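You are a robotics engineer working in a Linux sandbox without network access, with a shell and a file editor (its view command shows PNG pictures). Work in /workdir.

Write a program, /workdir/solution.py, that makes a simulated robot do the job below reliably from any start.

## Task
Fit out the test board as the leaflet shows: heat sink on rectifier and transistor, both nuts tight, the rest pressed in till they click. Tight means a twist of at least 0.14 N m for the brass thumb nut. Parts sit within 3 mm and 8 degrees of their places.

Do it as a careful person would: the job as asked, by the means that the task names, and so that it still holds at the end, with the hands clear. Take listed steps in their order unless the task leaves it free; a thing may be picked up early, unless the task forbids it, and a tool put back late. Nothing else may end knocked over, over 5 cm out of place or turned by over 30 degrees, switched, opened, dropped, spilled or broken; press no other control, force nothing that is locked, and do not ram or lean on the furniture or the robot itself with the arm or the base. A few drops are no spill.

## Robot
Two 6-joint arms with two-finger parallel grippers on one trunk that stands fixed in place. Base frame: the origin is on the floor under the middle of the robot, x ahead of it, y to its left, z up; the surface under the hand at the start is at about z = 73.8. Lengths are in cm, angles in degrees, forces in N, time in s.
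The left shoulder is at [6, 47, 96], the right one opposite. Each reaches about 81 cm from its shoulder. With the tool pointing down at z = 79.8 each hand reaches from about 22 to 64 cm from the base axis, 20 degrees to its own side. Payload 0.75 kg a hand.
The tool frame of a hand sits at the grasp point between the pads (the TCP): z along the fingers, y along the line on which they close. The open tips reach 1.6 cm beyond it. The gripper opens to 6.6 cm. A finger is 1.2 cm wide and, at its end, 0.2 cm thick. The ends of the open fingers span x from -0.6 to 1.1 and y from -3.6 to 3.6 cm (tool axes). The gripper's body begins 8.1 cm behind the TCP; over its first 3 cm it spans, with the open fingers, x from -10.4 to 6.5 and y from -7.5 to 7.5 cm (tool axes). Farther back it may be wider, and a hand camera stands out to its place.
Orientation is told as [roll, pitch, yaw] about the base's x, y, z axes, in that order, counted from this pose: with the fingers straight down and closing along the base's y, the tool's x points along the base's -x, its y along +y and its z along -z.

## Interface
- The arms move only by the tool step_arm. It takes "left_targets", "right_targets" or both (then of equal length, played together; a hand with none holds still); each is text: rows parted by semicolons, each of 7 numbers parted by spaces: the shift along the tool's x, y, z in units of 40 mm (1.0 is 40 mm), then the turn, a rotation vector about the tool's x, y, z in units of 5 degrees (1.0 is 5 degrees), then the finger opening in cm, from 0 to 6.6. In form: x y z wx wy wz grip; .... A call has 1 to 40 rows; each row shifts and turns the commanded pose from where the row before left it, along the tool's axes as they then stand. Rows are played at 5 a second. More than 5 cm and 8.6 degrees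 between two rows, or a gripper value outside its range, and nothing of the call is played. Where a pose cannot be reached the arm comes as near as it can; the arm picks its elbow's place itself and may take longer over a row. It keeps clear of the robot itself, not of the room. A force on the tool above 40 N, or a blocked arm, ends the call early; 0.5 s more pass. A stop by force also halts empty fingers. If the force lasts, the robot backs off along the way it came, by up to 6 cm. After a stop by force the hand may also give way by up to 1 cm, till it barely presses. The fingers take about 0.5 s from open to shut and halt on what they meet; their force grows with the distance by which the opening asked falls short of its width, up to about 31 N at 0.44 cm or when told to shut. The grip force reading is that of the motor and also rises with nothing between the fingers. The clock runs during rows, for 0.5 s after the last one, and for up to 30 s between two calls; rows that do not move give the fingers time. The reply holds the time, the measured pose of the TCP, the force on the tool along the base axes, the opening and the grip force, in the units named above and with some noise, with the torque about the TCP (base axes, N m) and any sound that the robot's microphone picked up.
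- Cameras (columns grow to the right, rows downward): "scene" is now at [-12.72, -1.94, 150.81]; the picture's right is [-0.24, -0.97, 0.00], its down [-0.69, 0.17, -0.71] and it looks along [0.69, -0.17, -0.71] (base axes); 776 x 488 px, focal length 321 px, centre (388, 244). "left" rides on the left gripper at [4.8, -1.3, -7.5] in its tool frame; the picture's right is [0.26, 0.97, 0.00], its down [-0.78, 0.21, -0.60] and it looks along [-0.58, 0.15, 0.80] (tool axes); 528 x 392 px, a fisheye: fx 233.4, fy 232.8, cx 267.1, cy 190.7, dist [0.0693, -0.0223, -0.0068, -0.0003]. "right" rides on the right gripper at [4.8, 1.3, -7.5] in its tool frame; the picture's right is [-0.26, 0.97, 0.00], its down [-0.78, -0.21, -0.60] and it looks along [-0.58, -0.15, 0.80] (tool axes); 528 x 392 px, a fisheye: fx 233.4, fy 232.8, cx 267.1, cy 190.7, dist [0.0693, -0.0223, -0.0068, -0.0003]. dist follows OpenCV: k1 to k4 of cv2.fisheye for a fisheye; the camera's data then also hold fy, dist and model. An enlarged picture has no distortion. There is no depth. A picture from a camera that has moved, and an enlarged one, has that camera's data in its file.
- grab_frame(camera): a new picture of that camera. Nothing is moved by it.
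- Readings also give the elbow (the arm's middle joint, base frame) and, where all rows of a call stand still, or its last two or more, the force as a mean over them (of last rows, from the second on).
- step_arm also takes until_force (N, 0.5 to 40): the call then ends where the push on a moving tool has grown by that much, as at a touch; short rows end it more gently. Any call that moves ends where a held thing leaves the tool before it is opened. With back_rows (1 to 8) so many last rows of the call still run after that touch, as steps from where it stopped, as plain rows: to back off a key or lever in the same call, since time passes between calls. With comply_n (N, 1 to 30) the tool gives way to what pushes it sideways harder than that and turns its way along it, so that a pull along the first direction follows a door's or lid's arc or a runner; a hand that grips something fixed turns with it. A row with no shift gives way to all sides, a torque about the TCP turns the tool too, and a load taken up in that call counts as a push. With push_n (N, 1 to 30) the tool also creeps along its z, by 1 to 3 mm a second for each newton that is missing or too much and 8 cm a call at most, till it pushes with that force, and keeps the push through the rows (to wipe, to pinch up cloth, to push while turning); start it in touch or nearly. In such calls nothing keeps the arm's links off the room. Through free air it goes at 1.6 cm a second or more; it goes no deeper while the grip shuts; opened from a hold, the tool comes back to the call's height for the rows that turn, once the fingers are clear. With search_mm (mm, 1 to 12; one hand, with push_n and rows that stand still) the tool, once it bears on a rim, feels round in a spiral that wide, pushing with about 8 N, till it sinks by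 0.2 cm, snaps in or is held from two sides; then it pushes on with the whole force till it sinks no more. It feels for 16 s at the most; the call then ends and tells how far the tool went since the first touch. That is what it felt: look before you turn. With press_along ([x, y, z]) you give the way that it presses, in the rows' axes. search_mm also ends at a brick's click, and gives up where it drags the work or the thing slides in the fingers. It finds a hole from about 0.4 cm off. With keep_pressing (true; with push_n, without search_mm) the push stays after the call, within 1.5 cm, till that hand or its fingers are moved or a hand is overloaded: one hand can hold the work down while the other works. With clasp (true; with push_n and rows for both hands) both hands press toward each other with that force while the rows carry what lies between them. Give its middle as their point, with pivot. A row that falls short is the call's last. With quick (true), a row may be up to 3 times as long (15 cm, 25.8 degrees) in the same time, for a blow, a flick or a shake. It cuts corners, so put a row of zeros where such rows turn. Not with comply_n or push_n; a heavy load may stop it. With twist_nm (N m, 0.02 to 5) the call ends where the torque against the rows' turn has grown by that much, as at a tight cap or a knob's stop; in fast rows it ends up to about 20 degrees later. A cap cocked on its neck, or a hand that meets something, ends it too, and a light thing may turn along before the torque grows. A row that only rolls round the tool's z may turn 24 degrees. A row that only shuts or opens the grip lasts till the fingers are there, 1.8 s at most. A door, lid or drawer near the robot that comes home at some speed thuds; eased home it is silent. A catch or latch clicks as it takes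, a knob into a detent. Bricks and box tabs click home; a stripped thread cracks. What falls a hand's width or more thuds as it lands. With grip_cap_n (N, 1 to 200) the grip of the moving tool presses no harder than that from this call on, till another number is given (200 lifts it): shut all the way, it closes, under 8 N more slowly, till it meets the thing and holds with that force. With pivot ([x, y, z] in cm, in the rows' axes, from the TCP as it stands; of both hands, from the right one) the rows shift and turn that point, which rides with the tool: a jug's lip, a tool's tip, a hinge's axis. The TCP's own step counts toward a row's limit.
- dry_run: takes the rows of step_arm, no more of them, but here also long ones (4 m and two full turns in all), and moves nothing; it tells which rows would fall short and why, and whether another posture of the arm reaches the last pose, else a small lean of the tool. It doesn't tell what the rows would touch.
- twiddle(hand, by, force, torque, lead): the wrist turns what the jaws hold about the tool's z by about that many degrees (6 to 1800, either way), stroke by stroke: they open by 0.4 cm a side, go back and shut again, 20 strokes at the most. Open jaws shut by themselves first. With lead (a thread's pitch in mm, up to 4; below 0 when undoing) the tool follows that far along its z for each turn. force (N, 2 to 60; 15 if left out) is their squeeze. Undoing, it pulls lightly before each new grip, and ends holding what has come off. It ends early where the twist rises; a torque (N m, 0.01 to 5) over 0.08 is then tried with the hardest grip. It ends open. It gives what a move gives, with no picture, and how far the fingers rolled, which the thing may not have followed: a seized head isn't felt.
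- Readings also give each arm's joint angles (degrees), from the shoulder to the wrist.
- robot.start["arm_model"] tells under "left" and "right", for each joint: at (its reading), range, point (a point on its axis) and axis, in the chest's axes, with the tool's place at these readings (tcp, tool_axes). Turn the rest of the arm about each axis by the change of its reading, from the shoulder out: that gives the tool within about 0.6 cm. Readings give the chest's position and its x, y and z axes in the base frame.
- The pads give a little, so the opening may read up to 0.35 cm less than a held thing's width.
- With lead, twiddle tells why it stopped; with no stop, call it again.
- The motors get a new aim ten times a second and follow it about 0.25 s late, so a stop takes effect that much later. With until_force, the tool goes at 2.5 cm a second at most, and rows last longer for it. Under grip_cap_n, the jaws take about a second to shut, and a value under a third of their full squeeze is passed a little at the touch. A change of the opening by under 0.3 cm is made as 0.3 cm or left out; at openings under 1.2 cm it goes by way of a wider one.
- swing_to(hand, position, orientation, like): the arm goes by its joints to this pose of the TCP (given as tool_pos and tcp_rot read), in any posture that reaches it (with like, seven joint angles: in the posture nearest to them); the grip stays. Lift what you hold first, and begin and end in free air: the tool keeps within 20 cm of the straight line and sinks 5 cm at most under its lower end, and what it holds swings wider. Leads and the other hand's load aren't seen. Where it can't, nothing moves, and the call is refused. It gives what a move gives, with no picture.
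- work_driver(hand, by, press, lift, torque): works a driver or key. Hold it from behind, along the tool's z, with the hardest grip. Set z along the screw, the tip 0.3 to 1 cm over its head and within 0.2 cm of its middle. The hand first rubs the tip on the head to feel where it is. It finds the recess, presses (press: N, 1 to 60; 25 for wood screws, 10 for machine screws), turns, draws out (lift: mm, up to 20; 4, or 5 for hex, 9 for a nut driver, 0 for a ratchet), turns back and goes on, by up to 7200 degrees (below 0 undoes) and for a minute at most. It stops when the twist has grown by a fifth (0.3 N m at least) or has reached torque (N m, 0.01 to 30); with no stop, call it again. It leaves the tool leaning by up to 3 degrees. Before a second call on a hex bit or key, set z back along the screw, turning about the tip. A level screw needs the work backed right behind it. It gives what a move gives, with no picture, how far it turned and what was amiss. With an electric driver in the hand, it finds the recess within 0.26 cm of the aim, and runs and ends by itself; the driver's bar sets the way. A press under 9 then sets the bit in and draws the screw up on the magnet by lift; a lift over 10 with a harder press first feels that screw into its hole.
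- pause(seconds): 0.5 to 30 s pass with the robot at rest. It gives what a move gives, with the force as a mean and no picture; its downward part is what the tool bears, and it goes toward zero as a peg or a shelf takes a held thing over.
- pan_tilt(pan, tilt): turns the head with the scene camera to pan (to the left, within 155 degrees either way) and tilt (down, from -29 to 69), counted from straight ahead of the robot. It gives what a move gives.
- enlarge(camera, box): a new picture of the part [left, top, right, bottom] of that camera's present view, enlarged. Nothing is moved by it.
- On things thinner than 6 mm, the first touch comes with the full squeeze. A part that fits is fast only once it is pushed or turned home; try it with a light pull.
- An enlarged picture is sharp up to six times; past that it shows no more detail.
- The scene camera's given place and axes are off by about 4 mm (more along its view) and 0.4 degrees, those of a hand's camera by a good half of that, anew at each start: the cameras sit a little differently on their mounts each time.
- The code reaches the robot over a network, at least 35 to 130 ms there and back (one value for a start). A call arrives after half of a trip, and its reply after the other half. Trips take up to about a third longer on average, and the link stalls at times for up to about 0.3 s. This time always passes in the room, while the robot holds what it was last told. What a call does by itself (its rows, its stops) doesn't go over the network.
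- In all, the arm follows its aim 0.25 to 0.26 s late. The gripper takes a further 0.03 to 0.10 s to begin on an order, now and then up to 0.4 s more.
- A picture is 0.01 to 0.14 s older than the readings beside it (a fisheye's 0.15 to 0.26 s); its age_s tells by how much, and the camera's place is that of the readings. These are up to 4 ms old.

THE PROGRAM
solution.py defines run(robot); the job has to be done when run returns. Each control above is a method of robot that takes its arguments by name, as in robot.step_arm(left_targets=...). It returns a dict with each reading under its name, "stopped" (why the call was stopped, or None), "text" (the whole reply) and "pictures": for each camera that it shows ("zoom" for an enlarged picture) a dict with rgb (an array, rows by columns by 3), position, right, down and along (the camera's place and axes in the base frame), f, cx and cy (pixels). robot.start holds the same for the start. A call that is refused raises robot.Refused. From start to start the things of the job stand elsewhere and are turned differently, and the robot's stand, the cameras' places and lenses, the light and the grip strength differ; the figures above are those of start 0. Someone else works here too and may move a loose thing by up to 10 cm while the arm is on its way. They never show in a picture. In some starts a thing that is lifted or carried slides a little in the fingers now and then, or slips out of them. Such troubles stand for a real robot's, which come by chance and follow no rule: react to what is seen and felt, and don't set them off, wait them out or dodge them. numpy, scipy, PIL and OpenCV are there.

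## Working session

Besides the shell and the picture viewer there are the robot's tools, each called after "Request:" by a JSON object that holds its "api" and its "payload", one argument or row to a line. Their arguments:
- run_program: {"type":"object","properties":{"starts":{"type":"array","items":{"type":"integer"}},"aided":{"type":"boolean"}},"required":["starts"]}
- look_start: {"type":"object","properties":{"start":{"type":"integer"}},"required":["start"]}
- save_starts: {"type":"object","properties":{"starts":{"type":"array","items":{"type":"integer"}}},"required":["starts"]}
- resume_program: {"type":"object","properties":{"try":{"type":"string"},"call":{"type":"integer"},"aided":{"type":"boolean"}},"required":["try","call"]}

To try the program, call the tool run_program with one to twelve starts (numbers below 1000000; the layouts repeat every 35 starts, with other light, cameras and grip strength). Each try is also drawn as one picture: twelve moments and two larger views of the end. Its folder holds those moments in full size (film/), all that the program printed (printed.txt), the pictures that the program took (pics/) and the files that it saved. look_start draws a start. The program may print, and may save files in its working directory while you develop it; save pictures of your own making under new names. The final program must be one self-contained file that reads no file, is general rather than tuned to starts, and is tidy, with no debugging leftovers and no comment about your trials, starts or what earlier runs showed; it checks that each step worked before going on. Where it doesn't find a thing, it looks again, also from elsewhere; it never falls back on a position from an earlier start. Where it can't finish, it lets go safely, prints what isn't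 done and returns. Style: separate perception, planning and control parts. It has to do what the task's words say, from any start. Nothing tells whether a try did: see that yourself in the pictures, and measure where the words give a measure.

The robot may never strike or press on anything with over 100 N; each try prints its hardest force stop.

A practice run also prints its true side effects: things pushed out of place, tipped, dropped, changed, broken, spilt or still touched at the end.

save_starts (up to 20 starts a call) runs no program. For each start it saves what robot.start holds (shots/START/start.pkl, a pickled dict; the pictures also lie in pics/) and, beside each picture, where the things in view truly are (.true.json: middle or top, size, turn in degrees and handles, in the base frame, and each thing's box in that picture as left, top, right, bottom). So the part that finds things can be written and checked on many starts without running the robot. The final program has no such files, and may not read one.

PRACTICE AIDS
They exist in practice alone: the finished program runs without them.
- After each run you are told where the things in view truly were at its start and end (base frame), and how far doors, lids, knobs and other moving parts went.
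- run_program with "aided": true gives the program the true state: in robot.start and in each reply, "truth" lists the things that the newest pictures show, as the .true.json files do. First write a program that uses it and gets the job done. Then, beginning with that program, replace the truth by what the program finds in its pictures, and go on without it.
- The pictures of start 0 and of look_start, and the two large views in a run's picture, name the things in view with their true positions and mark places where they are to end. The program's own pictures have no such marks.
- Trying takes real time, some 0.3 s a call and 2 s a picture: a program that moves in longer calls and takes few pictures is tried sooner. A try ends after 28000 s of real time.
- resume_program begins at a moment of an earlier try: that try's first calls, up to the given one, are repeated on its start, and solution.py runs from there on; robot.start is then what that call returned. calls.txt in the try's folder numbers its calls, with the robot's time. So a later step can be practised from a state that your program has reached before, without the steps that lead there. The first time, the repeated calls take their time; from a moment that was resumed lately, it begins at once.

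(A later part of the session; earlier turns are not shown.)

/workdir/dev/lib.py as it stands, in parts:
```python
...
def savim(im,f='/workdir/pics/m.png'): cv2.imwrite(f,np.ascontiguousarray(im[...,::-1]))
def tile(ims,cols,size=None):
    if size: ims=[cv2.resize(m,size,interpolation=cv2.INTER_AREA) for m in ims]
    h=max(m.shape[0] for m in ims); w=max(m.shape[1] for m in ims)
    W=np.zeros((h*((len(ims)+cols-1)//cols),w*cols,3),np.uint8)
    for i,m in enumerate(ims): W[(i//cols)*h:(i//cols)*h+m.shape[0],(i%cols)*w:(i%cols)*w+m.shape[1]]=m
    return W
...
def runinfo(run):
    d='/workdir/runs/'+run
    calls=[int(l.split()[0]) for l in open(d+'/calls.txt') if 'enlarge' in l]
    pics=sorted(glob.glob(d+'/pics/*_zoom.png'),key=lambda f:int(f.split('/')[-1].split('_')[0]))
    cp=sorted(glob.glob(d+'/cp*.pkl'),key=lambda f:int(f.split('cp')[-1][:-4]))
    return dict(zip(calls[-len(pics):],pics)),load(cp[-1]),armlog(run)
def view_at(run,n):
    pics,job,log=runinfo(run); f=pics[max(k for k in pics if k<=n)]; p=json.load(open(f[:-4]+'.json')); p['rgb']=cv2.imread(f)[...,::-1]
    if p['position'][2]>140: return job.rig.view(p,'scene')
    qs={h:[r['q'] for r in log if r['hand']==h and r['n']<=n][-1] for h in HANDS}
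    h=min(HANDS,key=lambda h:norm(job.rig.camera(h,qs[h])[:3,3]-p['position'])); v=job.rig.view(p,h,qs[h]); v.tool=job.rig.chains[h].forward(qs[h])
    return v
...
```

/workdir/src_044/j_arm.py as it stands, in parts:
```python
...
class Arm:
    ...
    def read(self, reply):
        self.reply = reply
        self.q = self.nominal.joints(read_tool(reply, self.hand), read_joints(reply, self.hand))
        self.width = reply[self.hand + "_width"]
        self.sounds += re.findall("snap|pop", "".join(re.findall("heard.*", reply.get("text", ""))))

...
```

Request:
{"api": "run_program", "payload": {
  "starts": [392,398,399,400,404,428,422,429,435,436,421,426],
  "aided": true
}}

```text
start 392: the program ran to its end; ended at 3067 s after 1134 calls; force stops 0; side effects: none; picture: runs/045_start392/film.png
truly, at the start (base frame, cm): bridge rectifier middle [29.7, 5.3, 74.4], turned -61.0 degrees; power transistor middle [32.0, 33.4, 74.4], turned -170.0 degrees; long heat sink middle [27.2, 17.5, 75.0], turned -89.0 degrees; choke coil middle [45.3, -27.7, 74.4], turned -55.0 degrees; black box capacitor middle [24.9, -17.0, 74.6], turned 4.0 degrees; black box capacitor middle [30.2, 40.7, 74.6], turned -133.0 degrees; grey box capacitor middle [27.7, -29.9, 74.6], turned 155.0 degrees; small transformer middle [31.7, -17.3, 75.1], turned 53.0 degrees; yellow box capacitor middle [24.4, 30.3, 74.4], turned 165.0 degrees; plug-in relay middle [39.8, -16.4, 74.8], turned -66.0 degrees; blue can capacitor middle [40.9, 28.5, 74.6], turned -82.0 degrees; blue can capacitor middle [39.3, 0.9, 74.6], turned -35.0 degrees; purple can capacitor middle [32.5, 19.7, 74.4], turned -61.0 degrees; fuse carrier middle [34.4, -0.1, 74.4], turned 85.0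 degrees; control card middle [29.7, -5.5, 74.2], turned 10.0 degrees; round buzzer middle [33.7, -10.2, 74.5], turned -66.0 degrees
truly, at the end (base frame, cm): bridge rectifier middle [49.3, 20.6, 76.2], turned -180.0 degrees; power transistor middle [49.3, 16.2, 76.2], turned 90.0 degrees; long heat sink middle [49.3, 18.3, 78.0], turned 89.0 degrees; choke coil middle [49.3, 7.2, 77.5], turned 90.0 degrees; black box capacitor middle [44.5, 17.6, 76.9], turned 90.0 degrees; black box capacitor middle [44.5, 22.8, 76.9], turned 91.0 degrees; grey box capacitor middle [44.5, 12.2, 77.1], turned -90.0 degrees; small transformer middle [44.5, 7.0, 76.9], turned -90.0 degrees; yellow box capacitor middle [40.5, 23.2, 76.6], turned 90.0 degrees; plug-in relay middle [40.5, 18.6, 76.6], turned -90.0 degrees; blue can capacitor middle [40.5, 14.2, 76.9], turned 101.0 degrees; blue can capacitor middle [40.5, 10.5, 76.9], turned 154.0 degrees; purple can capacitor middle [40.5, 6.8, 76.6], turned 115.0 degrees; fuse carrier middle [37.1, 22.8, 76.5], turned 91.0 degrees; control card middle [37.1, 16.2, 77.3], turned -90.0 degrees; round buzzer middle [37.1, 9.2, 76.3], turned -177.0 degrees
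Trouble: the heat sink isn't where it was seen
Trouble: the fingers closed to 0.0 cm on the heat sink
Trouble: the fingers didn't get down around the control card
Trouble: the control card doesn't go down in its place
checked True

start 398: the program ran to its end; ended at 2506 s after 1016 calls; force stops 0; side effects: none; picture: runs/045_start398/film.png
truly, at the start (base frame, cm): bridge rectifier middle [29.2, -27.2, 74.4], turned -149.0 degrees; power transistor middle [44.9, 24.9, 74.4], turned -112.0 degrees; long heat sink middle [34.9, 0.2, 75.0], turned -91.0 degrees; choke coil middle [47.3, -23.0, 74.7], turned 60.0 degrees; black box capacitor middle [51.7, -15.0, 74.6], turned 85.0 degrees; black box capacitor middle [43.2, 14.1, 74.6], turned 37.0 degrees; grey box capacitor middle [37.4, -32.8, 74.9], turned 112.0 degrees; small transformer middle [38.0, -19.8, 75.1], turned 61.0 degrees; yellow box capacitor middle [37.7, 18.7, 74.4], turned -108.0 degrees; plug-in relay middle [37.8, -26.3, 74.8], turned -92.0 degrees; blue can capacitor middle [36.1, 24.4, 74.6], turned -14.0 degrees; blue can capacitor middle [33.5, -45.2, 74.3], turned -165.0 degrees; purple can capacitor middle [30.3, 11.7, 74.4], turned 161.0 degrees; fuse carrier middle [39.2, -14.1, 74.4], turned 167.0 degrees; control card middle [48.3, -37.5, 74.2], turned -54.0 degrees; round buzzer middle [28.6, -22.5, 74.5], turned 172.0 degrees
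truly, at the end (base frame, cm): bridge rectifier middle [54.3, 5.6, 76.2], turned -90.0 degrees; power transistor middle [54.3, 1.2, 76.1], turned -90.0 degrees; long heat sink middle [54.4, 3.3, 78.0], turned -90.0 degrees; choke coil middle [54.3, -7.8, 77.5], turned 89.0 degrees; black box capacitor middle [49.5, 2.6, 76.9], turned 90.0 degrees; black box capacitor middle [49.5, 7.8, 76.9], turned 90.0 degrees; grey box capacitor middle [49.5, -2.8, 77.1], turned 90.0 degrees; small transformer middle [49.5, -8.0, 76.9], turned -90.0 degrees; yellow box capacitor middle [45.5, 8.2, 76.6], turned 90.0 degrees; plug-in relay middle [45.5, 3.6, 76.6], turned -90.0 degrees; blue can capacitor middle [45.5, -0.8, 76.9], turned 159.0 degrees; blue can capacitor middle [45.5, -4.5, 76.9], turned -179.0 degrees; purple can capacitor middle [45.5, -8.2, 76.6], turned 161.0 degrees; fuse carrier middle [42.1, 7.8, 76.5], turned 90.0 degrees; control card middle [42.1, 1.2, 77.3], turned -90.0 degrees; round buzzer middle [42.1, -5.8, 76.3], turned 27.0 degrees
Trouble: the fingers didn't get down around the black capacitor
checked True

start 399: the program ran to its end; ended at 2078 s after 870 calls; force stops 0; side effects: none; picture: runs/045_start399/film.png
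truly, at the start (base frame, cm): bridge rectifier middle [28.7, -30.6, 74.4], turned 1.0 degrees; power transistor middle [39.7, 23.4, 74.4], turned -58.0 degrees; long heat sink middle [29.3, -8.2, 75.0], turned -107.0 degrees; choke coil middle [41.0, -36.5, 74.7], turned -5.0 degrees; black box capacitor middle [36.7, -14.9, 74.6], turned 19.0 degrees; black box capacitor middle [24.0, 24.5, 74.6], turned -116.0 degrees; grey box capacitor middle [34.9, -29.0, 74.9], turned 171.0 degrees; small transformer middle [30.4, -21.1, 75.1], turned 116.0 degrees; yellow box capacitor middle [36.0, 17.7, 74.4], turned 108.0 degrees; plug-in relay middle [28.2, -45.4, 74.5], turned 35.0 degrees; blue can capacitor middle [31.1, 26.3, 74.6], turned 51.0 degrees; blue can capacitor middle [43.7, -19.3, 74.6], turned -171.0 degrees; purple can capacitor middle [32.0, 13.7, 74.4], turned 118.0 degrees; fuse carrier middle [46.6, -41.6, 74.1], turned -107.0 degrees; control card middle [35.8, -46.5, 73.9], turned -59.0 degrees; round buzzer middle [35.3, -24.6, 74.5], turned 2.0 degrees
truly, at the end (base frame, cm): bridge rectifier middle [49.3, 5.6, 76.1], turned -90.0 degrees; power transistor middle [49.3, 1.2, 76.1], turned 90.0 degrees; long heat sink middle [49.3, 3.3, 78.0], turned -89.0 degrees; choke coil middle [49.3, -7.8, 77.5], turned 90.0 degrees; black box capacitor middle [44.5, 2.6, 76.9], turned 90.0 degrees; black box capacitor middle [44.5, 7.8, 76.9], turned 90.0 degrees; grey box capacitor middle [44.5, -2.8, 77.1], turned 90.0 degrees; small transformer middle [44.5, -8.0, 76.9], turned -90.0 degrees; yellow box capacitor middle [40.5, 8.2, 76.6], turned 90.0 degrees; plug-in relay middle [40.5, 3.6, 76.6], turned -90.0 degrees; blue can capacitor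 middle [40.5, -0.8, 76.9], turned 166.0 degrees; blue can capacitor middle [40.5, -4.5, 76.9], turned 155.0 degrees; purple can capacitor middle [40.5, -8.2, 76.6], turned 138.0 degrees; fuse carrier middle [37.1, 7.8, 76.5], turned 89.0 degrees; control card middle [37.1, 1.2, 77.3], turned -90.0 degrees; round buzzer middle [37.1, -5.8, 76.3], turned -71.0 degrees
checked True

start 400: the program ran to its end; ended at 3214 s after 1371 calls; force stops 0; side effects: none; picture: runs/045_start400/film.png
truly, at the start (base frame, cm): bridge rectifier middle [52.6, -17.5, 74.4], turned 84.0 degrees; power transistor middle [41.5, 25.8, 74.4], turned -107.0 degrees; long heat sink middle [44.0, 3.5, 75.0], turned -69.0 degrees; choke coil middle [60.7, -14.1, 74.7], turned 158.0 degrees; black box capacitor middle [44.5, -9.1, 74.6], turned 21.0 degrees; black box capacitor middle [57.4, 13.7, 74.6], turned 14.0 degrees; grey box capacitor middle [59.7, -25.5, 74.9], turned 34.0 degrees; small transformer middle [45.3, -13.9, 75.1], turned 92.0 degrees; yellow box capacitor middle [50.8, 14.6, 74.4], turned 83.0 degrees; plug-in relay middle [48.6, -23.6, 74.8], turned -62.0 degrees; blue can capacitor middle [45.8, 20.4, 74.6], turned -39.0 degrees; blue can capacitor middle [42.0, -18.8, 74.6], turned 35.0 degrees; purple can capacitor middle [41.0, 21.4, 74.4], turned -168.0 degrees; fuse carrier middle [43.1, -38.8, 74.3], turned 154.0 degrees; control card middle [53.4, -43.1, 73.9], turned 160.0 degrees; round buzzer middle [54.1, -30.6, 74.5], turned -135.0 degrees
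truly, at the end (base frame, cm): bridge rectifier middle [64.3, 5.6, 76.2], turned 90.0 degrees; power transistor middle [64.3, 1.2, 76.2], turned -90.0 degrees; long heat sink middle [64.3, 3.3, 78.0], turned -91.0 degrees; choke coil middle [64.3, -7.8, 77.5], turned 90.0 degrees; black box capacitor middle [59.5, 2.6, 76.9], turned 90.0 degrees; black box capacitor middle [59.5, 7.8, 76.9], turned 91.0 degrees; grey box capacitor middle [59.5, -2.8, 77.1], turned 90.0 degrees; small transformer middle [59.5, -8.0, 76.9], turned 90.0 degrees; yellow box capacitor middle [55.5, 8.2, 76.6], turned 90.0 degrees; plug-in relay middle [55.5, 3.6, 76.6], turned -90.0 degrees; blue can capacitor middle [55.5, -0.8, 76.9], turned 109.0 degrees; blue can capacitor middle [55.5, -4.5, 76.9], turned 164.0 degrees; purple can capacitor middle [55.5, -8.2, 76.6], turned 147.0 degrees; fuse carrier middle [52.1, 7.8, 76.5], turned -90.0 degrees; control card middle [52.1, 1.2, 77.3], turned -90.0 degrees; round buzzer middle [52.1, -5.8, 76.3], turned -80.0 degrees
Trouble: the heat sink didn't go into its place
checked True

start 404: the program ran to its end; ended at 2160 s after 938 calls; force stops 0; side effects: none; picture: runs/045_start404/film.png
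truly, at the start (base frame, cm): bridge rectifier middle [25.7, -11.3, 74.4], turned 39.0 degrees; power transistor middle [26.8, -0.2, 74.4], turned 90.0 degrees; long heat sink middle [30.6, 12.2, 75.0], turned -86.0 degrees; choke coil middle [37.3, -13.7, 74.7], turned 20.0 degrees; black box capacitor middle [33.9, -21.3, 74.6], turned -23.0 degrees; black box capacitor middle [40.9, 31.9, 75.1], turned -64.0 degrees; grey box capacitor middle [44.9, -17.2, 74.9], turned 98.0 degrees; small transformer middle [25.9, -29.7, 74.8], turned -178.0 degrees; yellow box capacitor middle [33.5, -4.1, 74.4], turned 176.0 degrees; plug-in relay middle [40.6, -27.8, 74.8], turned -101.0 degrees; blue can capacitor middle [32.0, 2.0, 74.6], turned 128.0 degrees; blue can capacitor middle [34.2, -7.9, 74.6], turned 172.0 degrees; purple can capacitor middle [40.8, 38.6, 74.4], turned -16.0 degrees; fuse carrier middle [43.5, -33.1, 74.1], turned 27.0 degrees; control card middle [26.8, -21.9, 74.2], turned -48.0 degrees; round buzzer middle [43.4, -12.4, 74.5], turned -111.0 degrees
truly, at the end (base frame, cm): bridge rectifier middle [49.3, 15.6, 76.2], turned 90.0 degrees; power transistor middle [49.3, 11.2, 76.1], turned -90.0 degrees; long heat sink middle [49.4, 13.2, 78.0], turned 90.0 degrees; choke coil middle [49.3, 2.2, 77.5], turned 89.0 degrees; black box capacitor middle [44.5, 12.6, 76.9], turned 90.0 degrees; black box capacitor middle [44.5, 17.8, 76.9], turned 90.0 degrees; grey box capacitor middle [44.5, 7.2, 77.1], turned 90.0 degrees; small transformer middle [44.5, 2.0, 76.9], turned 90.0 degrees; yellow box capacitor middle [40.5, 18.2, 76.6], turned 90.0 degrees; plug-in relay middle [40.5, 13.6, 76.6], turned -90.0 degrees; blue can capacitor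 middle [40.5, 9.2, 76.9], turned 56.0 degrees; blue can capacitor middle [40.5, 5.5, 76.9], turned -176.0 degrees; purple can capacitor middle [40.5, 1.8, 76.6], turned 139.0 degrees; fuse carrier middle [37.1, 17.8, 76.5], turned -90.0 degrees; control card middle [37.1, 11.2, 77.3], turned -90.0 degrees; round buzzer middle [37.1, 4.2, 76.3], turned -142.0 degrees
Trouble: the left arm stopped: stopped in row 26 (left hand): the held thing left the tool; the commanded pose is now the measured one
checked True

start 428: the program ran to its end; ended at 3005 s after 1232 calls; force stops 0; side effects: none; picture: runs/045_start428/film.png
truly, at the start (base frame, cm): bridge rectifier middle [57.7, -44.1, 74.3], turned 108.0 degrees; power transistor middle [39.1, 2.9, 74.4], turned 175.0 degrees; long heat sink middle [47.0, -7.7, 75.0], turned -91.0 degrees; choke coil middle [50.7, -20.7, 74.7], turned 126.0 degrees; black box capacitor middle [44.1, -34.8, 74.6], turned -10.0 degrees; black box capacitor middle [55.9, 9.6, 74.6], turned 116.0 degrees; grey box capacitor middle [43.4, -27.8, 74.9], turned 162.0 degrees; small transformer middle [43.4, -41.7, 75.1], turned 52.0 degrees; yellow box capacitor middle [55.9, 22.9, 74.4], turned 141.0 degrees; plug-in relay middle [43.6, -17.9, 74.8], turned 51.0 degrees; blue can capacitor middle [46.7, 3.0, 74.6], turned 60.0 degrees; blue can capacitor middle [49.5, -26.8, 74.6], turned -91.0 degrees; purple can capacitor middle [47.2, 14.0, 74.4], turned 85.0 degrees; fuse carrier middle [48.1, -39.6, 74.4], turned 92.0 degrees; control card middle [54.7, -32.2, 74.2], turned -26.0 degrees; round buzzer middle [55.9, -20.8, 74.5], turned -122.0 degrees
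truly, at the end (base frame, cm): bridge rectifier middle [64.3, 0.6, 76.1], turned -179.0 degrees; power transistor middle [64.3, -3.8, 76.1], turned 90.0 degrees; long heat sink middle [64.4, -1.8, 78.0], turned -90.0 degrees; choke coil middle [64.3, -12.8, 77.5], turned 90.0 degrees; black box capacitor middle [59.5, -2.4, 76.9], turned 90.0 degrees; black box capacitor middle [59.5, 2.8, 76.9], turned 90.0 degrees; grey box capacitor middle [59.5, -7.8, 77.1], turned 89.0 degrees; small transformer middle [59.5, -13.0, 76.9], turned -90.0 degrees; yellow box capacitor middle [55.5, 3.2, 76.6], turned 91.0 degrees; plug-in relay middle [55.5, -1.4, 76.6], turned -90.0 degrees; blue can capacitor middle [55.5, -5.8, 76.9], turned -170.0 degrees; blue can capacitor middle [55.5, -9.5, 76.9], turned 176.0 degrees; purple can capacitor middle [55.5, -13.2, 76.6], turned -101.0 degrees; fuse carrier middle [52.1, 2.8, 76.5], turned 90.0 degrees; control card middle [52.1, -3.8, 77.3], turned 90.0 degrees; round buzzer middle [52.1, -10.8, 76.3], turned -36.0 degrees
checked True

start 422: the program ran to its end; ended at 3418 s after 1413 calls; force stops 0; side effects: none; picture: runs/045_start422/film.png
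truly, at the start (base frame, cm): bridge rectifier middle [53.3, -15.2, 74.4], turned -22.0 degrees; power transistor middle [56.1, 18.7, 74.4], turned 55.0 degrees; long heat sink middle [43.4, 1.7, 75.0], turned -92.0 degrees; choke coil middle [46.9, -29.6, 74.7], turned 81.0 degrees; black box capacitor middle [45.0, -9.3, 74.6], turned -147.0 degrees; black box capacitor middle [50.1, 19.1, 74.6], turned -174.0 degrees; grey box capacitor middle [39.4, -20.2, 74.9], turned 69.0 degrees; small transformer middle [55.9, -40.9, 74.8], turned 51.0 degrees; yellow box capacitor middle [47.7, 12.7, 74.4], turned 16.0 degrees; plug-in relay middle [62.1, -18.6, 74.8], turned -44.0 degrees; blue can capacitor middle [44.7, 19.9, 74.6], turned 113.0 degrees; blue can capacitor middle [51.5, -46.5, 74.3], turned -150.0 degrees; purple can capacitor middle [44.9, 25.1, 74.4], turned 133.0 degrees; fuse carrier middle [44.0, -37.8, 74.4], turned 123.0 degrees; control card middle [48.6, -22.4, 74.2], turned -1.0 degrees; round buzzer middle [56.5, -33.5, 74.5], turned 24.0 degrees
truly, at the end (base frame, cm): bridge rectifier middle [64.3, 5.6, 76.2], turned -90.0 degrees; power transistor middle [64.3, 1.2, 76.2], turned 90.0 degrees; long heat sink middle [64.3, 3.2, 78.0], turned -90.0 degrees; choke coil middle [64.3, -7.8, 77.5], turned 90.0 degrees; black box capacitor middle [59.5, 2.6, 76.9], turned 90.0 degrees; black box capacitor middle [59.5, 7.8, 76.9], turned 90.0 degrees; grey box capacitor middle [59.5, -2.8, 77.1], turned 90.0 degrees; small transformer middle [59.5, -8.0, 76.9], turned 90.0 degrees; yellow box capacitor middle [55.5, 8.2, 76.6], turned 90.0 degrees; plug-in relay middle [55.5, 3.6, 76.6], turned 90.0 degrees; blue can capacitor middle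 [55.5, -0.8, 76.9], turned 161.0 degrees; blue can capacitor middle [55.5, -4.5, 76.9], turned -165.0 degrees; purple can capacitor middle [55.5, -8.2, 76.6], turned -128.0 degrees; fuse carrier middle [52.1, 7.8, 76.5], turned -90.0 degrees; control card middle [52.1, 1.2, 77.3], turned -90.0 degrees; round buzzer middle [52.1, -5.8, 76.3], turned 95.0 degrees
Trouble: the transistor didn't go into its place
Trouble: the right arm stopped: stopped in row 11 (right hand): the held thing left the tool; the commanded pose is now the measured one
checked True

start 429: the program ran to its end; ended at 3545 s after 1601 calls; force stops 0; side effects: none; picture: runs/045_start429/film.png
truly, at the start (base frame, cm): bridge rectifier middle [53.1, -11.5, 74.4], turned 53.0 degrees; power transistor middle [46.7, 14.5, 74.4], turned -148.0 degrees; long heat sink middle [46.3, 1.6, 75.0], turned -96.0 degrees; choke coil middle [42.7, -16.4, 74.7], turned 63.0 degrees; black box capacitor middle [51.3, -28.9, 74.6], turned 137.0 degrees; black box capacitor middle [51.5, 20.4, 74.6], turned -13.0 degrees; grey box capacitor middle [39.3, -32.9, 74.9], turned 169.0 degrees; small transformer middle [48.8, -23.6, 75.1], turned -37.0 degrees; yellow box capacitor middle [48.2, 27.5, 74.4], turned 15.0 degrees; plug-in relay middle [62.3, -11.0, 74.8], turned -49.0 degrees; blue can capacitor middle [39.8, 1.5, 74.6], turned 180.0 degrees; blue can capacitor middle [53.7, -22.0, 74.6], turned 78.0 degrees; purple can capacitor middle [41.0, 11.8, 74.4], turned 158.0 degrees; fuse carrier middle [45.3, -9.7, 74.4], turned 106.0 degrees; control card middle [52.2, -38.1, 73.9], turned -111.0 degrees; round buzzer middle [43.8, -35.6, 74.2], turned 4.0 degrees
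truly, at the end (base frame, cm): bridge rectifier middle [64.3, 10.6, 76.1], turned 90.0 degrees; power transistor middle [64.3, 6.2, 76.1], turned -90.0 degrees; long heat sink middle [64.4, 8.3, 78.0], turned -90.0 degrees; choke coil middle [64.3, -2.8, 77.5], turned 89.0 degrees; black box capacitor middle [59.5, 7.6, 76.9], turned 90.0 degrees; black box capacitor middle [59.5, 12.8, 76.9], turned 90.0 degrees; grey box capacitor middle [59.5, 2.2, 77.1], turned 90.0 degrees; small transformer middle [59.5, -3.0, 76.9], turned -90.0 degrees; yellow box capacitor middle [55.5, 13.2, 76.6], turned 90.0 degrees; plug-in relay middle [55.5, 8.6, 76.6], turned 90.0 degrees; blue can capacitor middle [55.5, 4.2, 76.9], turned 139.0 degrees; blue can capacitor middle [55.5, 0.5, 76.9], turned -138.0 degrees; purple can capacitor middle [55.5, -3.2, 76.6], turned -156.0 degrees; fuse carrier middle [52.1, 12.8, 76.5], turned 90.0 degrees; control card middle [52.1, 6.2, 77.3], turned -90.0 degrees; round buzzer middle [52.1, -0.8, 76.3], turned -44.0 degrees
Trouble: the control card isn't seen in its place
checked True

start 435: the program ran to its end; ended at 3364 s after 1485 calls; force stops 0; side effects: none; picture: runs/045_start435/film.png
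truly, at the start (base frame, cm): bridge rectifier middle [52.6, -17.5, 74.4], turned 84.0 degrees; power transistor middle [41.6, 25.8, 74.4], turned -107.0 degrees; long heat sink middle [44.0, 3.5, 75.0], turned -69.0 degrees; choke coil middle [60.7, -14.1, 74.7], turned 158.0 degrees; black box capacitor middle [44.5, -9.1, 74.6], turned 21.0 degrees; black box capacitor middle [57.4, 13.7, 74.6], turned 14.0 degrees; grey box capacitor middle [59.7, -25.5, 74.9], turned 34.0 degrees; small transformer middle [45.3, -13.9, 75.1], turned 92.0 degrees; yellow box capacitor middle [50.8, 14.6, 74.4], turned 83.0 degrees; plug-in relay middle [48.6, -23.6, 74.8], turned -62.0 degrees; blue can capacitor middle [45.8, 20.4, 74.6], turned -39.0 degrees; blue can capacitor middle [42.0, -18.8, 74.6], turned 35.0 degrees; purple can capacitor middle [41.0, 21.4, 74.4], turned -168.0 degrees; fuse carrier middle [43.1, -38.8, 74.3], turned 154.0 degrees; control card middle [53.4, -43.1, 73.9], turned 160.0 degrees; round buzzer middle [54.1, -30.6, 74.5], turned -135.0 degrees
truly, at the end (base frame, cm): bridge rectifier middle [64.3, 5.6, 76.2], turned 90.0 degrees; power transistor middle [64.3, 1.2, 76.1], turned 90.0 degrees; long heat sink middle [64.4, 3.3, 78.0], turned -90.0 degrees; choke coil middle [64.3, -7.8, 77.5], turned 89.0 degrees; black box capacitor middle [59.5, 2.6, 76.9], turned 90.0 degrees; black box capacitor middle [59.5, 7.8, 76.9], turned 90.0 degrees; grey box capacitor middle [59.5, -2.8, 77.1], turned 90.0 degrees; small transformer middle [59.5, -8.0, 76.9], turned 90.0 degrees; yellow box capacitor middle [55.5, 8.2, 76.6], turned 90.0 degrees; plug-in relay middle [55.5, 3.6, 76.6], turned -90.0 degrees; blue can capacitor middle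 [55.5, -0.8, 76.9], turned 108.0 degrees; blue can capacitor middle [55.5, -4.5, 76.9], turned 174.0 degrees; purple can capacitor middle [55.5, -8.2, 76.6], turned 146.0 degrees; fuse carrier middle [52.1, 7.8, 76.5], turned -90.0 degrees; control card middle [52.1, 1.2, 77.3], turned -90.0 degrees; round buzzer middle [52.1, -5.8, 76.3], turned -110.0 degrees
Trouble: the transistor has slipped
Trouble: the choke didn't go into its place
checked True

start 436: the program ran to its end; ended at 2105 s after 875 calls; force stops 0; side effects: none; picture: runs/045_start436/film.png
truly, at the start (base frame, cm): bridge rectifier middle [34.7, 1.3, 74.4], turned 116.0 degrees; power transistor middle [34.9, 40.1, 74.4], turned 58.0 degrees; long heat sink middle [30.8, 22.5, 75.0], turned 79.0 degrees; choke coil middle [38.7, -24.2, 74.5], turned -157.0 degrees; black box capacitor middle [30.1, -7.9, 74.6], turned 89.0 degrees; black box capacitor middle [34.8, 33.4, 74.6], turned 63.0 degrees; grey box capacitor middle [32.1, -13.9, 74.9], turned -57.0 degrees; small transformer middle [46.6, 1.8, 75.1], turned 170.0 degrees; yellow box capacitor middle [42.1, 30.0, 74.4], turned -111.0 degrees; plug-in relay middle [44.1, -28.6, 74.5], turned 84.0 degrees; blue can capacitor middle [35.0, 11.0, 74.6], turned 165.0 degrees; blue can capacitor middle [39.5, -6.6, 74.6], turned -2.0 degrees; purple can capacitor middle [36.7, 25.4, 74.4], turned 114.0 degrees; fuse carrier middle [45.1, -14.4, 74.4], turned 1.0 degrees; control card middle [46.1, -2.5, 74.2], turned -13.0 degrees; round buzzer middle [31.9, -28.8, 74.2], turned 37.0 degrees
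truly, at the end (base frame, cm): bridge rectifier middle [54.3, 20.6, 76.2], turned 0.0 degrees; power transistor middle [54.3, 16.2, 76.1], turned -90.0 degrees; long heat sink middle [54.4, 18.2, 78.0], turned -90.0 degrees; choke coil middle [54.3, 7.2, 77.5], turned 90.0 degrees; black box capacitor middle [49.5, 17.6, 76.9], turned -90.0 degrees; black box capacitor middle [49.5, 22.8, 76.9], turned 90.0 degrees; grey box capacitor middle [49.5, 12.2, 77.1], turned 90.0 degrees; small transformer middle [49.5, 7.0, 76.9], turned -90.0 degrees; yellow box capacitor middle [45.5, 23.2, 76.6], turned 90.0 degrees; plug-in relay middle [45.5, 18.6, 76.6], turned -90.0 degrees; blue can capacitor middle [45.5, 14.2, 76.9], turned 159.0 degrees; blue can capacitor middle [45.5, 10.5, 76.9], turned 177.0 degrees; purple can capacitor middle [45.5, 6.8, 76.6], turned -116.0 degrees; fuse carrier middle [42.1, 22.8, 76.5], turned -90.0 degrees; control card middle [42.1, 16.2, 77.3], turned -90.0 degrees; round buzzer middle [42.1, 9.2, 76.3], turned -35.0 degrees
checked True

start 421: the program ran to its end; ended at 2863 s after 1168 calls; force stops 0; side effects: none; picture: runs/045_start421/film.png
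truly, at the start (base frame, cm): bridge rectifier middle [44.0, -16.9, 74.4], turned 145.0 degrees; power transistor middle [33.4, 8.9, 74.4], turned -89.0 degrees; long heat sink middle [38.3, 3.1, 75.0], turned -91.0 degrees; choke coil middle [41.5, -9.3, 74.7], turned -67.0 degrees; black box capacitor middle [39.6, -28.9, 74.6], turned -67.0 degrees; black box capacitor middle [41.7, 23.7, 74.6], turned 173.0 degrees; grey box capacitor middle [43.3, -22.7, 74.9], turned -157.0 degrees; small transformer middle [47.5, -45.4, 74.8], turned 101.0 degrees; yellow box capacitor middle [50.4, 13.8, 74.4], turned 61.0 degrees; plug-in relay middle [53.8, -39.1, 74.7], turned -82.0 degrees; blue can capacitor middle [56.2, 17.7, 74.6], turned 75.0 degrees; blue can capacitor middle [54.9, -19.1, 74.6], turned -172.0 degrees; purple can capacitor middle [39.2, 14.2, 74.4], turned 157.0 degrees; fuse carrier middle [36.8, -21.7, 74.4], turned -7.0 degrees; control card middle [50.9, -34.3, 74.2], turned -2.0 degrees; round buzzer middle [48.5, -29.9, 74.5], turned 154.0 degrees
truly, at the end (base frame, cm): bridge rectifier middle [59.3, 5.6, 76.2], turned -180.0 degrees; power transistor middle [59.3, 1.2, 76.1], turned -90.0 degrees; long heat sink middle [59.3, 3.3, 78.0], turned -90.0 degrees; choke coil middle [59.3, -7.8, 77.5], turned 90.0 degrees; black box capacitor middle [54.5, 2.6, 76.9], turned 90.0 degrees; black box capacitor middle [54.5, 7.8, 76.9], turned 90.0 degrees; grey box capacitor middle [54.5, -2.8, 77.1], turned 91.0 degrees; small transformer middle [54.5, -8.0, 76.9], turned 90.0 degrees; yellow box capacitor middle [50.5, 8.2, 76.6], turned 90.0 degrees; plug-in relay middle [50.5, 3.6, 76.6], turned 90.0 degrees; blue can capacitor middle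 [50.5, -0.8, 76.9], turned 92.0 degrees; blue can capacitor middle [50.5, -4.5, 76.9], turned -177.0 degrees; purple can capacitor middle [50.5, -8.2, 76.6], turned 161.0 degrees; fuse carrier middle [47.1, 7.8, 76.5], turned 90.0 degrees; control card middle [47.1, 1.2, 77.3], turned 90.0 degrees; round buzzer middle [47.1, -5.8, 76.3], turned -99.0 degrees
Trouble: the transistor has slipped
Trouble: the transistor has turned in the fingers
Trouble: the transistor didn't go into its place
Trouble: the rectifier isn't seen in its place
Trouble: the right arm stopped: stopped in row 6 (right hand): the held thing left the tool; the commanded pose is now the measured one
checked True

start 426: the program ran to its end; ended at 2584 s after 1057 calls; force stops 0; side effects: none; picture: runs/045_start426/film.png
truly, at the start (base frame, cm): bridge rectifier middle [38.6, -25.3, 74.4], turned -2.0 degrees; power transistor middle [49.9, 29.3, 74.4], turned -48.0 degrees; long heat sink middle [39.6, 4.4, 75.0], turned -73.0 degrees; choke coil middle [52.1, -32.7, 74.7], turned 106.0 degrees; black box capacitor middle [44.1, -21.4, 74.6], turned 152.0 degrees; black box capacitor middle [33.8, 22.7, 74.6], turned -45.0 degrees; grey box capacitor middle [37.1, -10.0, 74.9], turned -160.0 degrees; small transformer middle [43.6, -10.8, 75.1], turned -86.0 degrees; yellow box capacitor middle [40.5, 15.3, 74.4], turned -149.0 degrees; plug-in relay middle [42.5, -5.6, 74.8], turned 37.0 degrees; blue can capacitor middle [43.8, 27.7, 74.6], turned 139.0 degrees; blue can capacitor middle [40.0, -39.8, 74.3], turned 131.0 degrees; purple can capacitor middle [48.8, 17.9, 74.4], turned -92.0 degrees; fuse carrier middle [33.6, -20.3, 74.4], turned -44.0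 degrees; control card middle [57.2, -17.0, 74.2], turned 77.0 degrees; brass thumb nut middle [41.2, 21.2, 74.4], turned -22.0 degrees
truly, at the end (base frame, cm): bridge rectifier middle [59.3, 10.6, 76.2], turned 0.0 degrees; power transistor middle [59.3, 6.2, 76.1], turned 90.0 degrees; long heat sink middle [59.4, 8.3, 78.0], turned -90.0 degrees; choke coil middle [59.3, -2.8, 77.5], turned 90.0 degrees; black box capacitor middle [54.5, 7.6, 76.9], turned 90.0 degrees; black box capacitor middle [54.5, 12.8, 76.9], turned 90.0 degrees; grey box capacitor middle [54.5, 2.2, 77.1], turned 90.0 degrees; small transformer middle [54.5, -3.0, 76.8], turned -90.0 degrees; yellow box capacitor middle [50.5, 13.2, 76.6], turned 90.0 degrees; plug-in relay middle [50.5, 8.6, 76.6], turned 90.0 degrees; blue can capacitor middle [50.5, 4.2, 76.9], turned 164.0 degrees; blue can capacitor middle [50.5, 0.5, 76.9], turned -159.0 degrees; purple can capacitor middle [50.5, -3.2, 76.6], turned -177.0 degrees; fuse carrier middle [47.1, 12.8, 76.5], turned 90.0 degrees; control card middle [47.1, 6.2, 77.3], turned -90.0 degrees; round buzzer middle [47.1, -0.8, 76.3], turned -96.0 degrees
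checked True
```

```bash
cd /workdir; ls runs/045_start428 runs/045_start428/film | head -60 | tr '\n' ' '; echo; grep -E "flutes|stroke.*h (0.0[0-4]|-)" runs/045_start422/log.txt | cut -c1-170 | tail -44; cat > dev/n6.py <<'E'
import sys; exec(open('/workdir/dev/lib.py').read()); os.chdir('/tmp')
ims=[]
for run in sys.argv[1:]:
    pics,job,log=runinfo(run); v=view_at(run,10**6); ims.append(np.clip(v.image,0,255).astype(np.uint8))
savim(tile(ims,2))
E
OMP_NUM_THREADS=1 python3 dev/n6.py 045_start428 045_start421 045_start422 045_start436
```

```text
runs/045_start428: arm.pkl calls.txt cp1030.pkl cp1052.pkl cp1074.pkl cp1111.pkl cp1135.pkl cp1159.pkl cp1186.pkl cp1228.pkl cp1232.pkl cp139.pkl cp166.pkl cp196.pkl cp39.pkl cp69.pkl cp811.pkl cp849.pkl cp876.pkl cp909.pkl cp938.pkl cp96.pkl cp995.pkl dump film film.png log.txt ov pics printed.txt solution.py  runs/045_start428/film: 00_0s.png 01_46s.png 02_157s.png 03_257s.png 04_411s.png 05_796s.png 06_992s.png 07_1366s.png 08_1684s.png 09_2072s.png 10_2826s.png 11_3005s.png 
780 flutes 0.5 -5.4 3.0 
785 flutes 0.5 -2.6 5.2 
791 flutes 0.5 0.1 10.2 
796 flutes 0.5 -2.8 3.7 
801 flutes 0.5 8.2 4.0 
807 flutes 0.5 -3.3 4.5 
812 flutes 0.5 0.5 4.0 
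817 flutes 0.5 -3.4 7.7 
822 flutes 0.5 2.7 3.3 
827 flutes 0.5 0.4 4.4 
832 flutes 0.5 -1.8 4.0 
837 flutes 0.5 0.1 5.8 
842 flutes 0.5 1.2 6.1 
845 stroke miss [-0.04  0.07  0.04] end [ 0.19 -0.19  0.09 -0.01] w 1.98 Mz 0.18 h 0.048 
847 flutes 0.5 -3.4 12.4 
850 stroke miss [-0.02 -0.14 -0.03] end [ 0.13 -0.18 -0.01  0.05] w 1.98 Mz 0.2 h 0.045 
852 flutes 0.5 -0.5 13.8 
855 stroke miss [-0.08 -0.03 -0.13] end [ 0.21 -0.15 -0.06 -0.20] w 1.98 Mz 0.2 h 0.043 
857 flutes 0.5 1.6 6.3 
860 stroke miss [-0.04  0.04 -0.12] end [ 0.15 -0.23 -0.04 -0.05] w 1.98 Mz 0.29 h 0.040 
862 flutes 0.5 2.6 4.9 
874 flutes 1.5 6.7 5.1 
879 flutes 1.5 9.7 6.8 
884 flutes 1.5 -7.2 6.6 
891 flutes 1.5 -3.9 3.0 
896 flutes 1.5 -11.0 7.4 
899 stroke miss [ 0.06 -0.17  0.00] end [ 0.09 -0.09  0.10  0.12] w 1.95 Mz 0.17 h 0.047 
901 flutes 1.5 -3.6 7.5 
904 stroke miss [ 0.08  0.10 -0.03] end [ 0.04 -0.02  0.02  0.10] w 1.95 Mz 0.12 h 0.039 
906 flutes 1.5 -7.1 5.9 
909 stroke miss [ 0.03  0.03 -0.02] end [0.04 0.03 0.05 0.46] w 1.95 Mz 0.15 h 0.032 
911 flutes 1.5 -8.3 7.5 
914 stroke miss [ 0.00  0.07 -0.02] end [0.02 0.01 0.07 0.05] w 1.94 Mz 0.2 h 0.024 
916 flutes 1.5 -4.3 7.8 
919 stroke miss [0.08 0.06 0.02] end [ 0.01  0.03  0.10 -0.03] w 1.94 Mz 0.23 h 0.017 
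921 flutes 1.5 0.8 8.9 
924 stroke miss [0.13 0.04 0.06] end [ 0.04 -0.00  0.05 -0.50] w 1.98 Mz 0.03 h 0.009 
926 flutes 0.5 1.0 7.8 
929 stroke miss [0.15 0.15 0.01] end [ 0.05  0.01  0.01 -0.30] w 1.98 Mz 0.02 h 0.007 
931 flutes 0.5 0.3 7.7 
942 stroke miss [ 0.05  0.00 -0.01] end [ 0.12 -0.18 -0.01 -0.21] w 1.98 Mz 0.24 h 0.038 
944 flutes 0.5 2.6 4.5 
947 stroke miss [-0.04 -0.11  0.04] end [ 0.18 -0.15  0.08 -0.04] w 1.98 Mz 0.17 h 0.035 
949 flutes 0.5 -2.6 11.4 
```

View /workdir/pics/m.png

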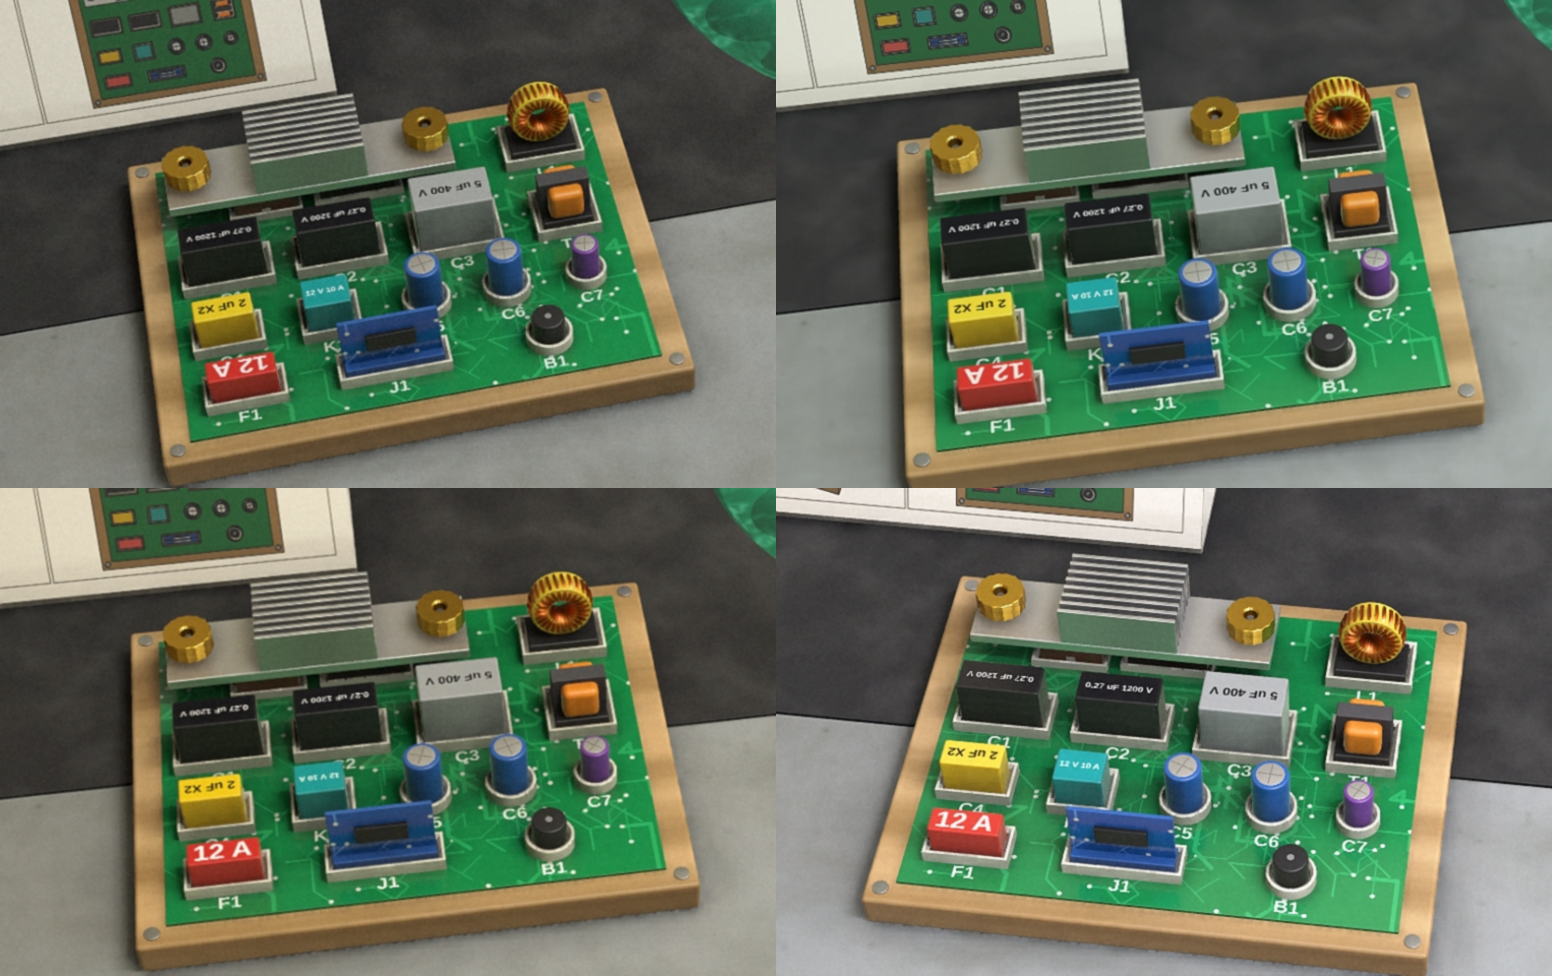

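```bash
cd /workdir; grep -E "CHECKPOINT" runs/045_start404/log.txt | head -8; grep -E "CHECKPOINT" runs/045_start436/log.txt | head -8; for r in 392 398 399 400 404 428 422 429 435 436 421 426; do echo -n "$r: "; grep ratchet runs/045_start$r/log.txt | awk '{k=$3" "int($4)" lean "$7" tilt "$9; if(!(k in s)){s[k]=1; printf "%s | ",k}}'; echo; done; grep -E "flutes|stroke.*h (0.0[0-6]|-)" runs/045_start404/log.txt | cut -c1-130 | tail -32
```

```text
44 CHECKPOINT clock 101 cpu 9 []
71 CHECKPOINT clock 178 cpu 23 ['recti']
96 CHECKPOINT clock 238 cpu 25 ['trans', 'recti']
124 CHECKPOINT clock 315 cpu 31 ['recti', 'heat ']
133 CHECKPOINT clock 337 cpu 33 ['recti', 'heat ']
170 CHECKPOINT clock 401 cpu 41 ['heat ', 'nut']
250 CHECKPOINT clock 583 cpu 74 ['nut', 'nut']
532 CHECKPOINT clock 1216 cpu 79 ['nut', 'nut']
39 CHECKPOINT clock 85 cpu 8 []
63 CHECKPOINT clock 153 cpu 20 ['recti']
88 CHECKPOINT clock 208 cpu 23 ['trans', 'recti']
114 CHECKPOINT clock 276 cpu 28 ['recti', 'heat ']
140 CHECKPOINT clock 329 cpu 31 ['recti', 'heat ']
166 CHECKPOINT clock 390 cpu 32 ['recti', 'heat ']
435 CHECKPOINT clock 1012 cpu 37 ['recti', 'heat ']
489 CHECKPOINT clock 1153 cpu 41 ['heat ', 'choke']
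392: left 340 lean 0 tilt 0 | 
398: left 120 lean 27 tilt 0 | right 98 lean 42 tilt 0 | 
399: left 171 lean 3 tilt 0 | right 118 lean 33 tilt 0 | 
400: left 70 lean 48 tilt 0 | right 25 lean 51 tilt 0 | 
404: left 340 lean 0 tilt 0 | left 160 lean 15 tilt 0 | 
428: left 47 lean 51 tilt 0 | right 64 lean 48 tilt 0 | 
422: left 64 lean 48 tilt 0 | right 25 lean 54 tilt 0 | 
429: left 75 lean 39 tilt 0 | left 25 lean 48 tilt 11 | 
435: left 64 lean 45 tilt 0 | right 25 lean 51 tilt 0 | 
436: left 340 lean 0 tilt 0 | left 149 lean 18 tilt 0 | 
421: left 92 lean 33 tilt 0 | right 70 lean 45 tilt 0 | 
426: left 101 lean 24 tilt 0 | right 39 lean 51 tilt 0 | 
420 stroke miss [-0.05 -0.03  0.09] end [ 0.09 -0.08  0.09  0.17] w 1.94 Mz 0.25 h 0.012 
422 flutes 1.5 3.9 4.0 
426 stroke miss [ 0.10 -0.03  0.09] end [ 0.15 -0.12  0.11  0.27] w 1.95 Mz 0.3 h 0.005 
428 flutes 1.5 -1.5 4.7 
431 stroke miss [0.14 0.10 0.04] end [ 0.09 -0.10  0.04 -0.08] w 1.96 Mz 0.11 h -0.003 
433 flutes 0.5 1.5 4.6 
436 stroke miss [-0.14  0.07 -0.08] end [-0.02  0.04 -0.06 -0.30] w 1.96 Mz 0.1 h -0.005 
438 flutes 0.5 1.4 4.5 
450 flutes 1.5 -10.3 5.3 
458 flutes 1.5 -9.5 4.1 
462 stroke miss [-0.10  0.18 -0.02] end [ 0.04  0.03  0.06 -0.01] w 1.95 Mz 0.15 h 0.065 
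464 flutes 1.5 -6.8 5.2 
468 stroke miss [ 0.12 -0.16 -0.01] end [ 0.06 -0.01 -0.01  0.32] w 1.95 Mz 0.11 h 0.058 
470 flutes 1.5 -5.6 4.1 
473 stroke miss [ 0.06 -0.13  0.03] end [ 0.11 -0.05 -0.00  0.09] w 1.95 Mz 0.14 h 0.050 
475 flutes 1.5 -8.8 4.4 
478 stroke miss [-0.03  0.19 -0.13] end [-0.07  0.09 -0.12 -0.25] w 1.95 Mz 0.11 h 0.043 
480 flutes 1.5 -7.5 5.5 
483 stroke miss [ 0.05 -0.12 -0.06] end [ 0.08 -0.02 -0.04  0.60] w 1.94 Mz 0.27 h 0.035 
485 flutes 1.5 -4.0 5.3 
488 stroke miss [ 0.04  0.06 -0.00] end [0.02 0.03 0.02 0.18] w 1.98 Mz 0.19 h 0.028 
490 flutes 1.5 -10.9 3.7 
493 stroke miss [0.12 0.12 0.10] end [ 0.12 -0.06  0.06  0.20] w 1.98 Mz 0.2 h 0.020 
495 flutes 1.5 -1.1 3.3 
499 stroke miss [-0.09 -0.05 -0.18] end [-0.10  0.09 -0.12  0.24] w 1.97 Mz 0.29 h 0.013 
501 flutes 0.5 -1.6 6.2 
504 stroke miss [-0.05  0.01  0.09] end [ 0.15 -0.07  0.19  0.24] w 1.96 Mz 0.28 h 0.010 
506 flutes 0.5 0.0 7.0 
516 stroke miss [ 0.17  0.04 -0.02] end [ 0.10 -0.07 -0.03  0.16] w 1.95 Mz 0.09 h -0.008 
518 flutes 0.5 2.6 4.1 
521 stroke miss [-0.12 -0.19 -0.04] end [ 0.15 -0.10 -0.06  0.18] w 1.95 Mz 0.13 h -0.010 
523 flutes 0.5 0.1 5.5 
```

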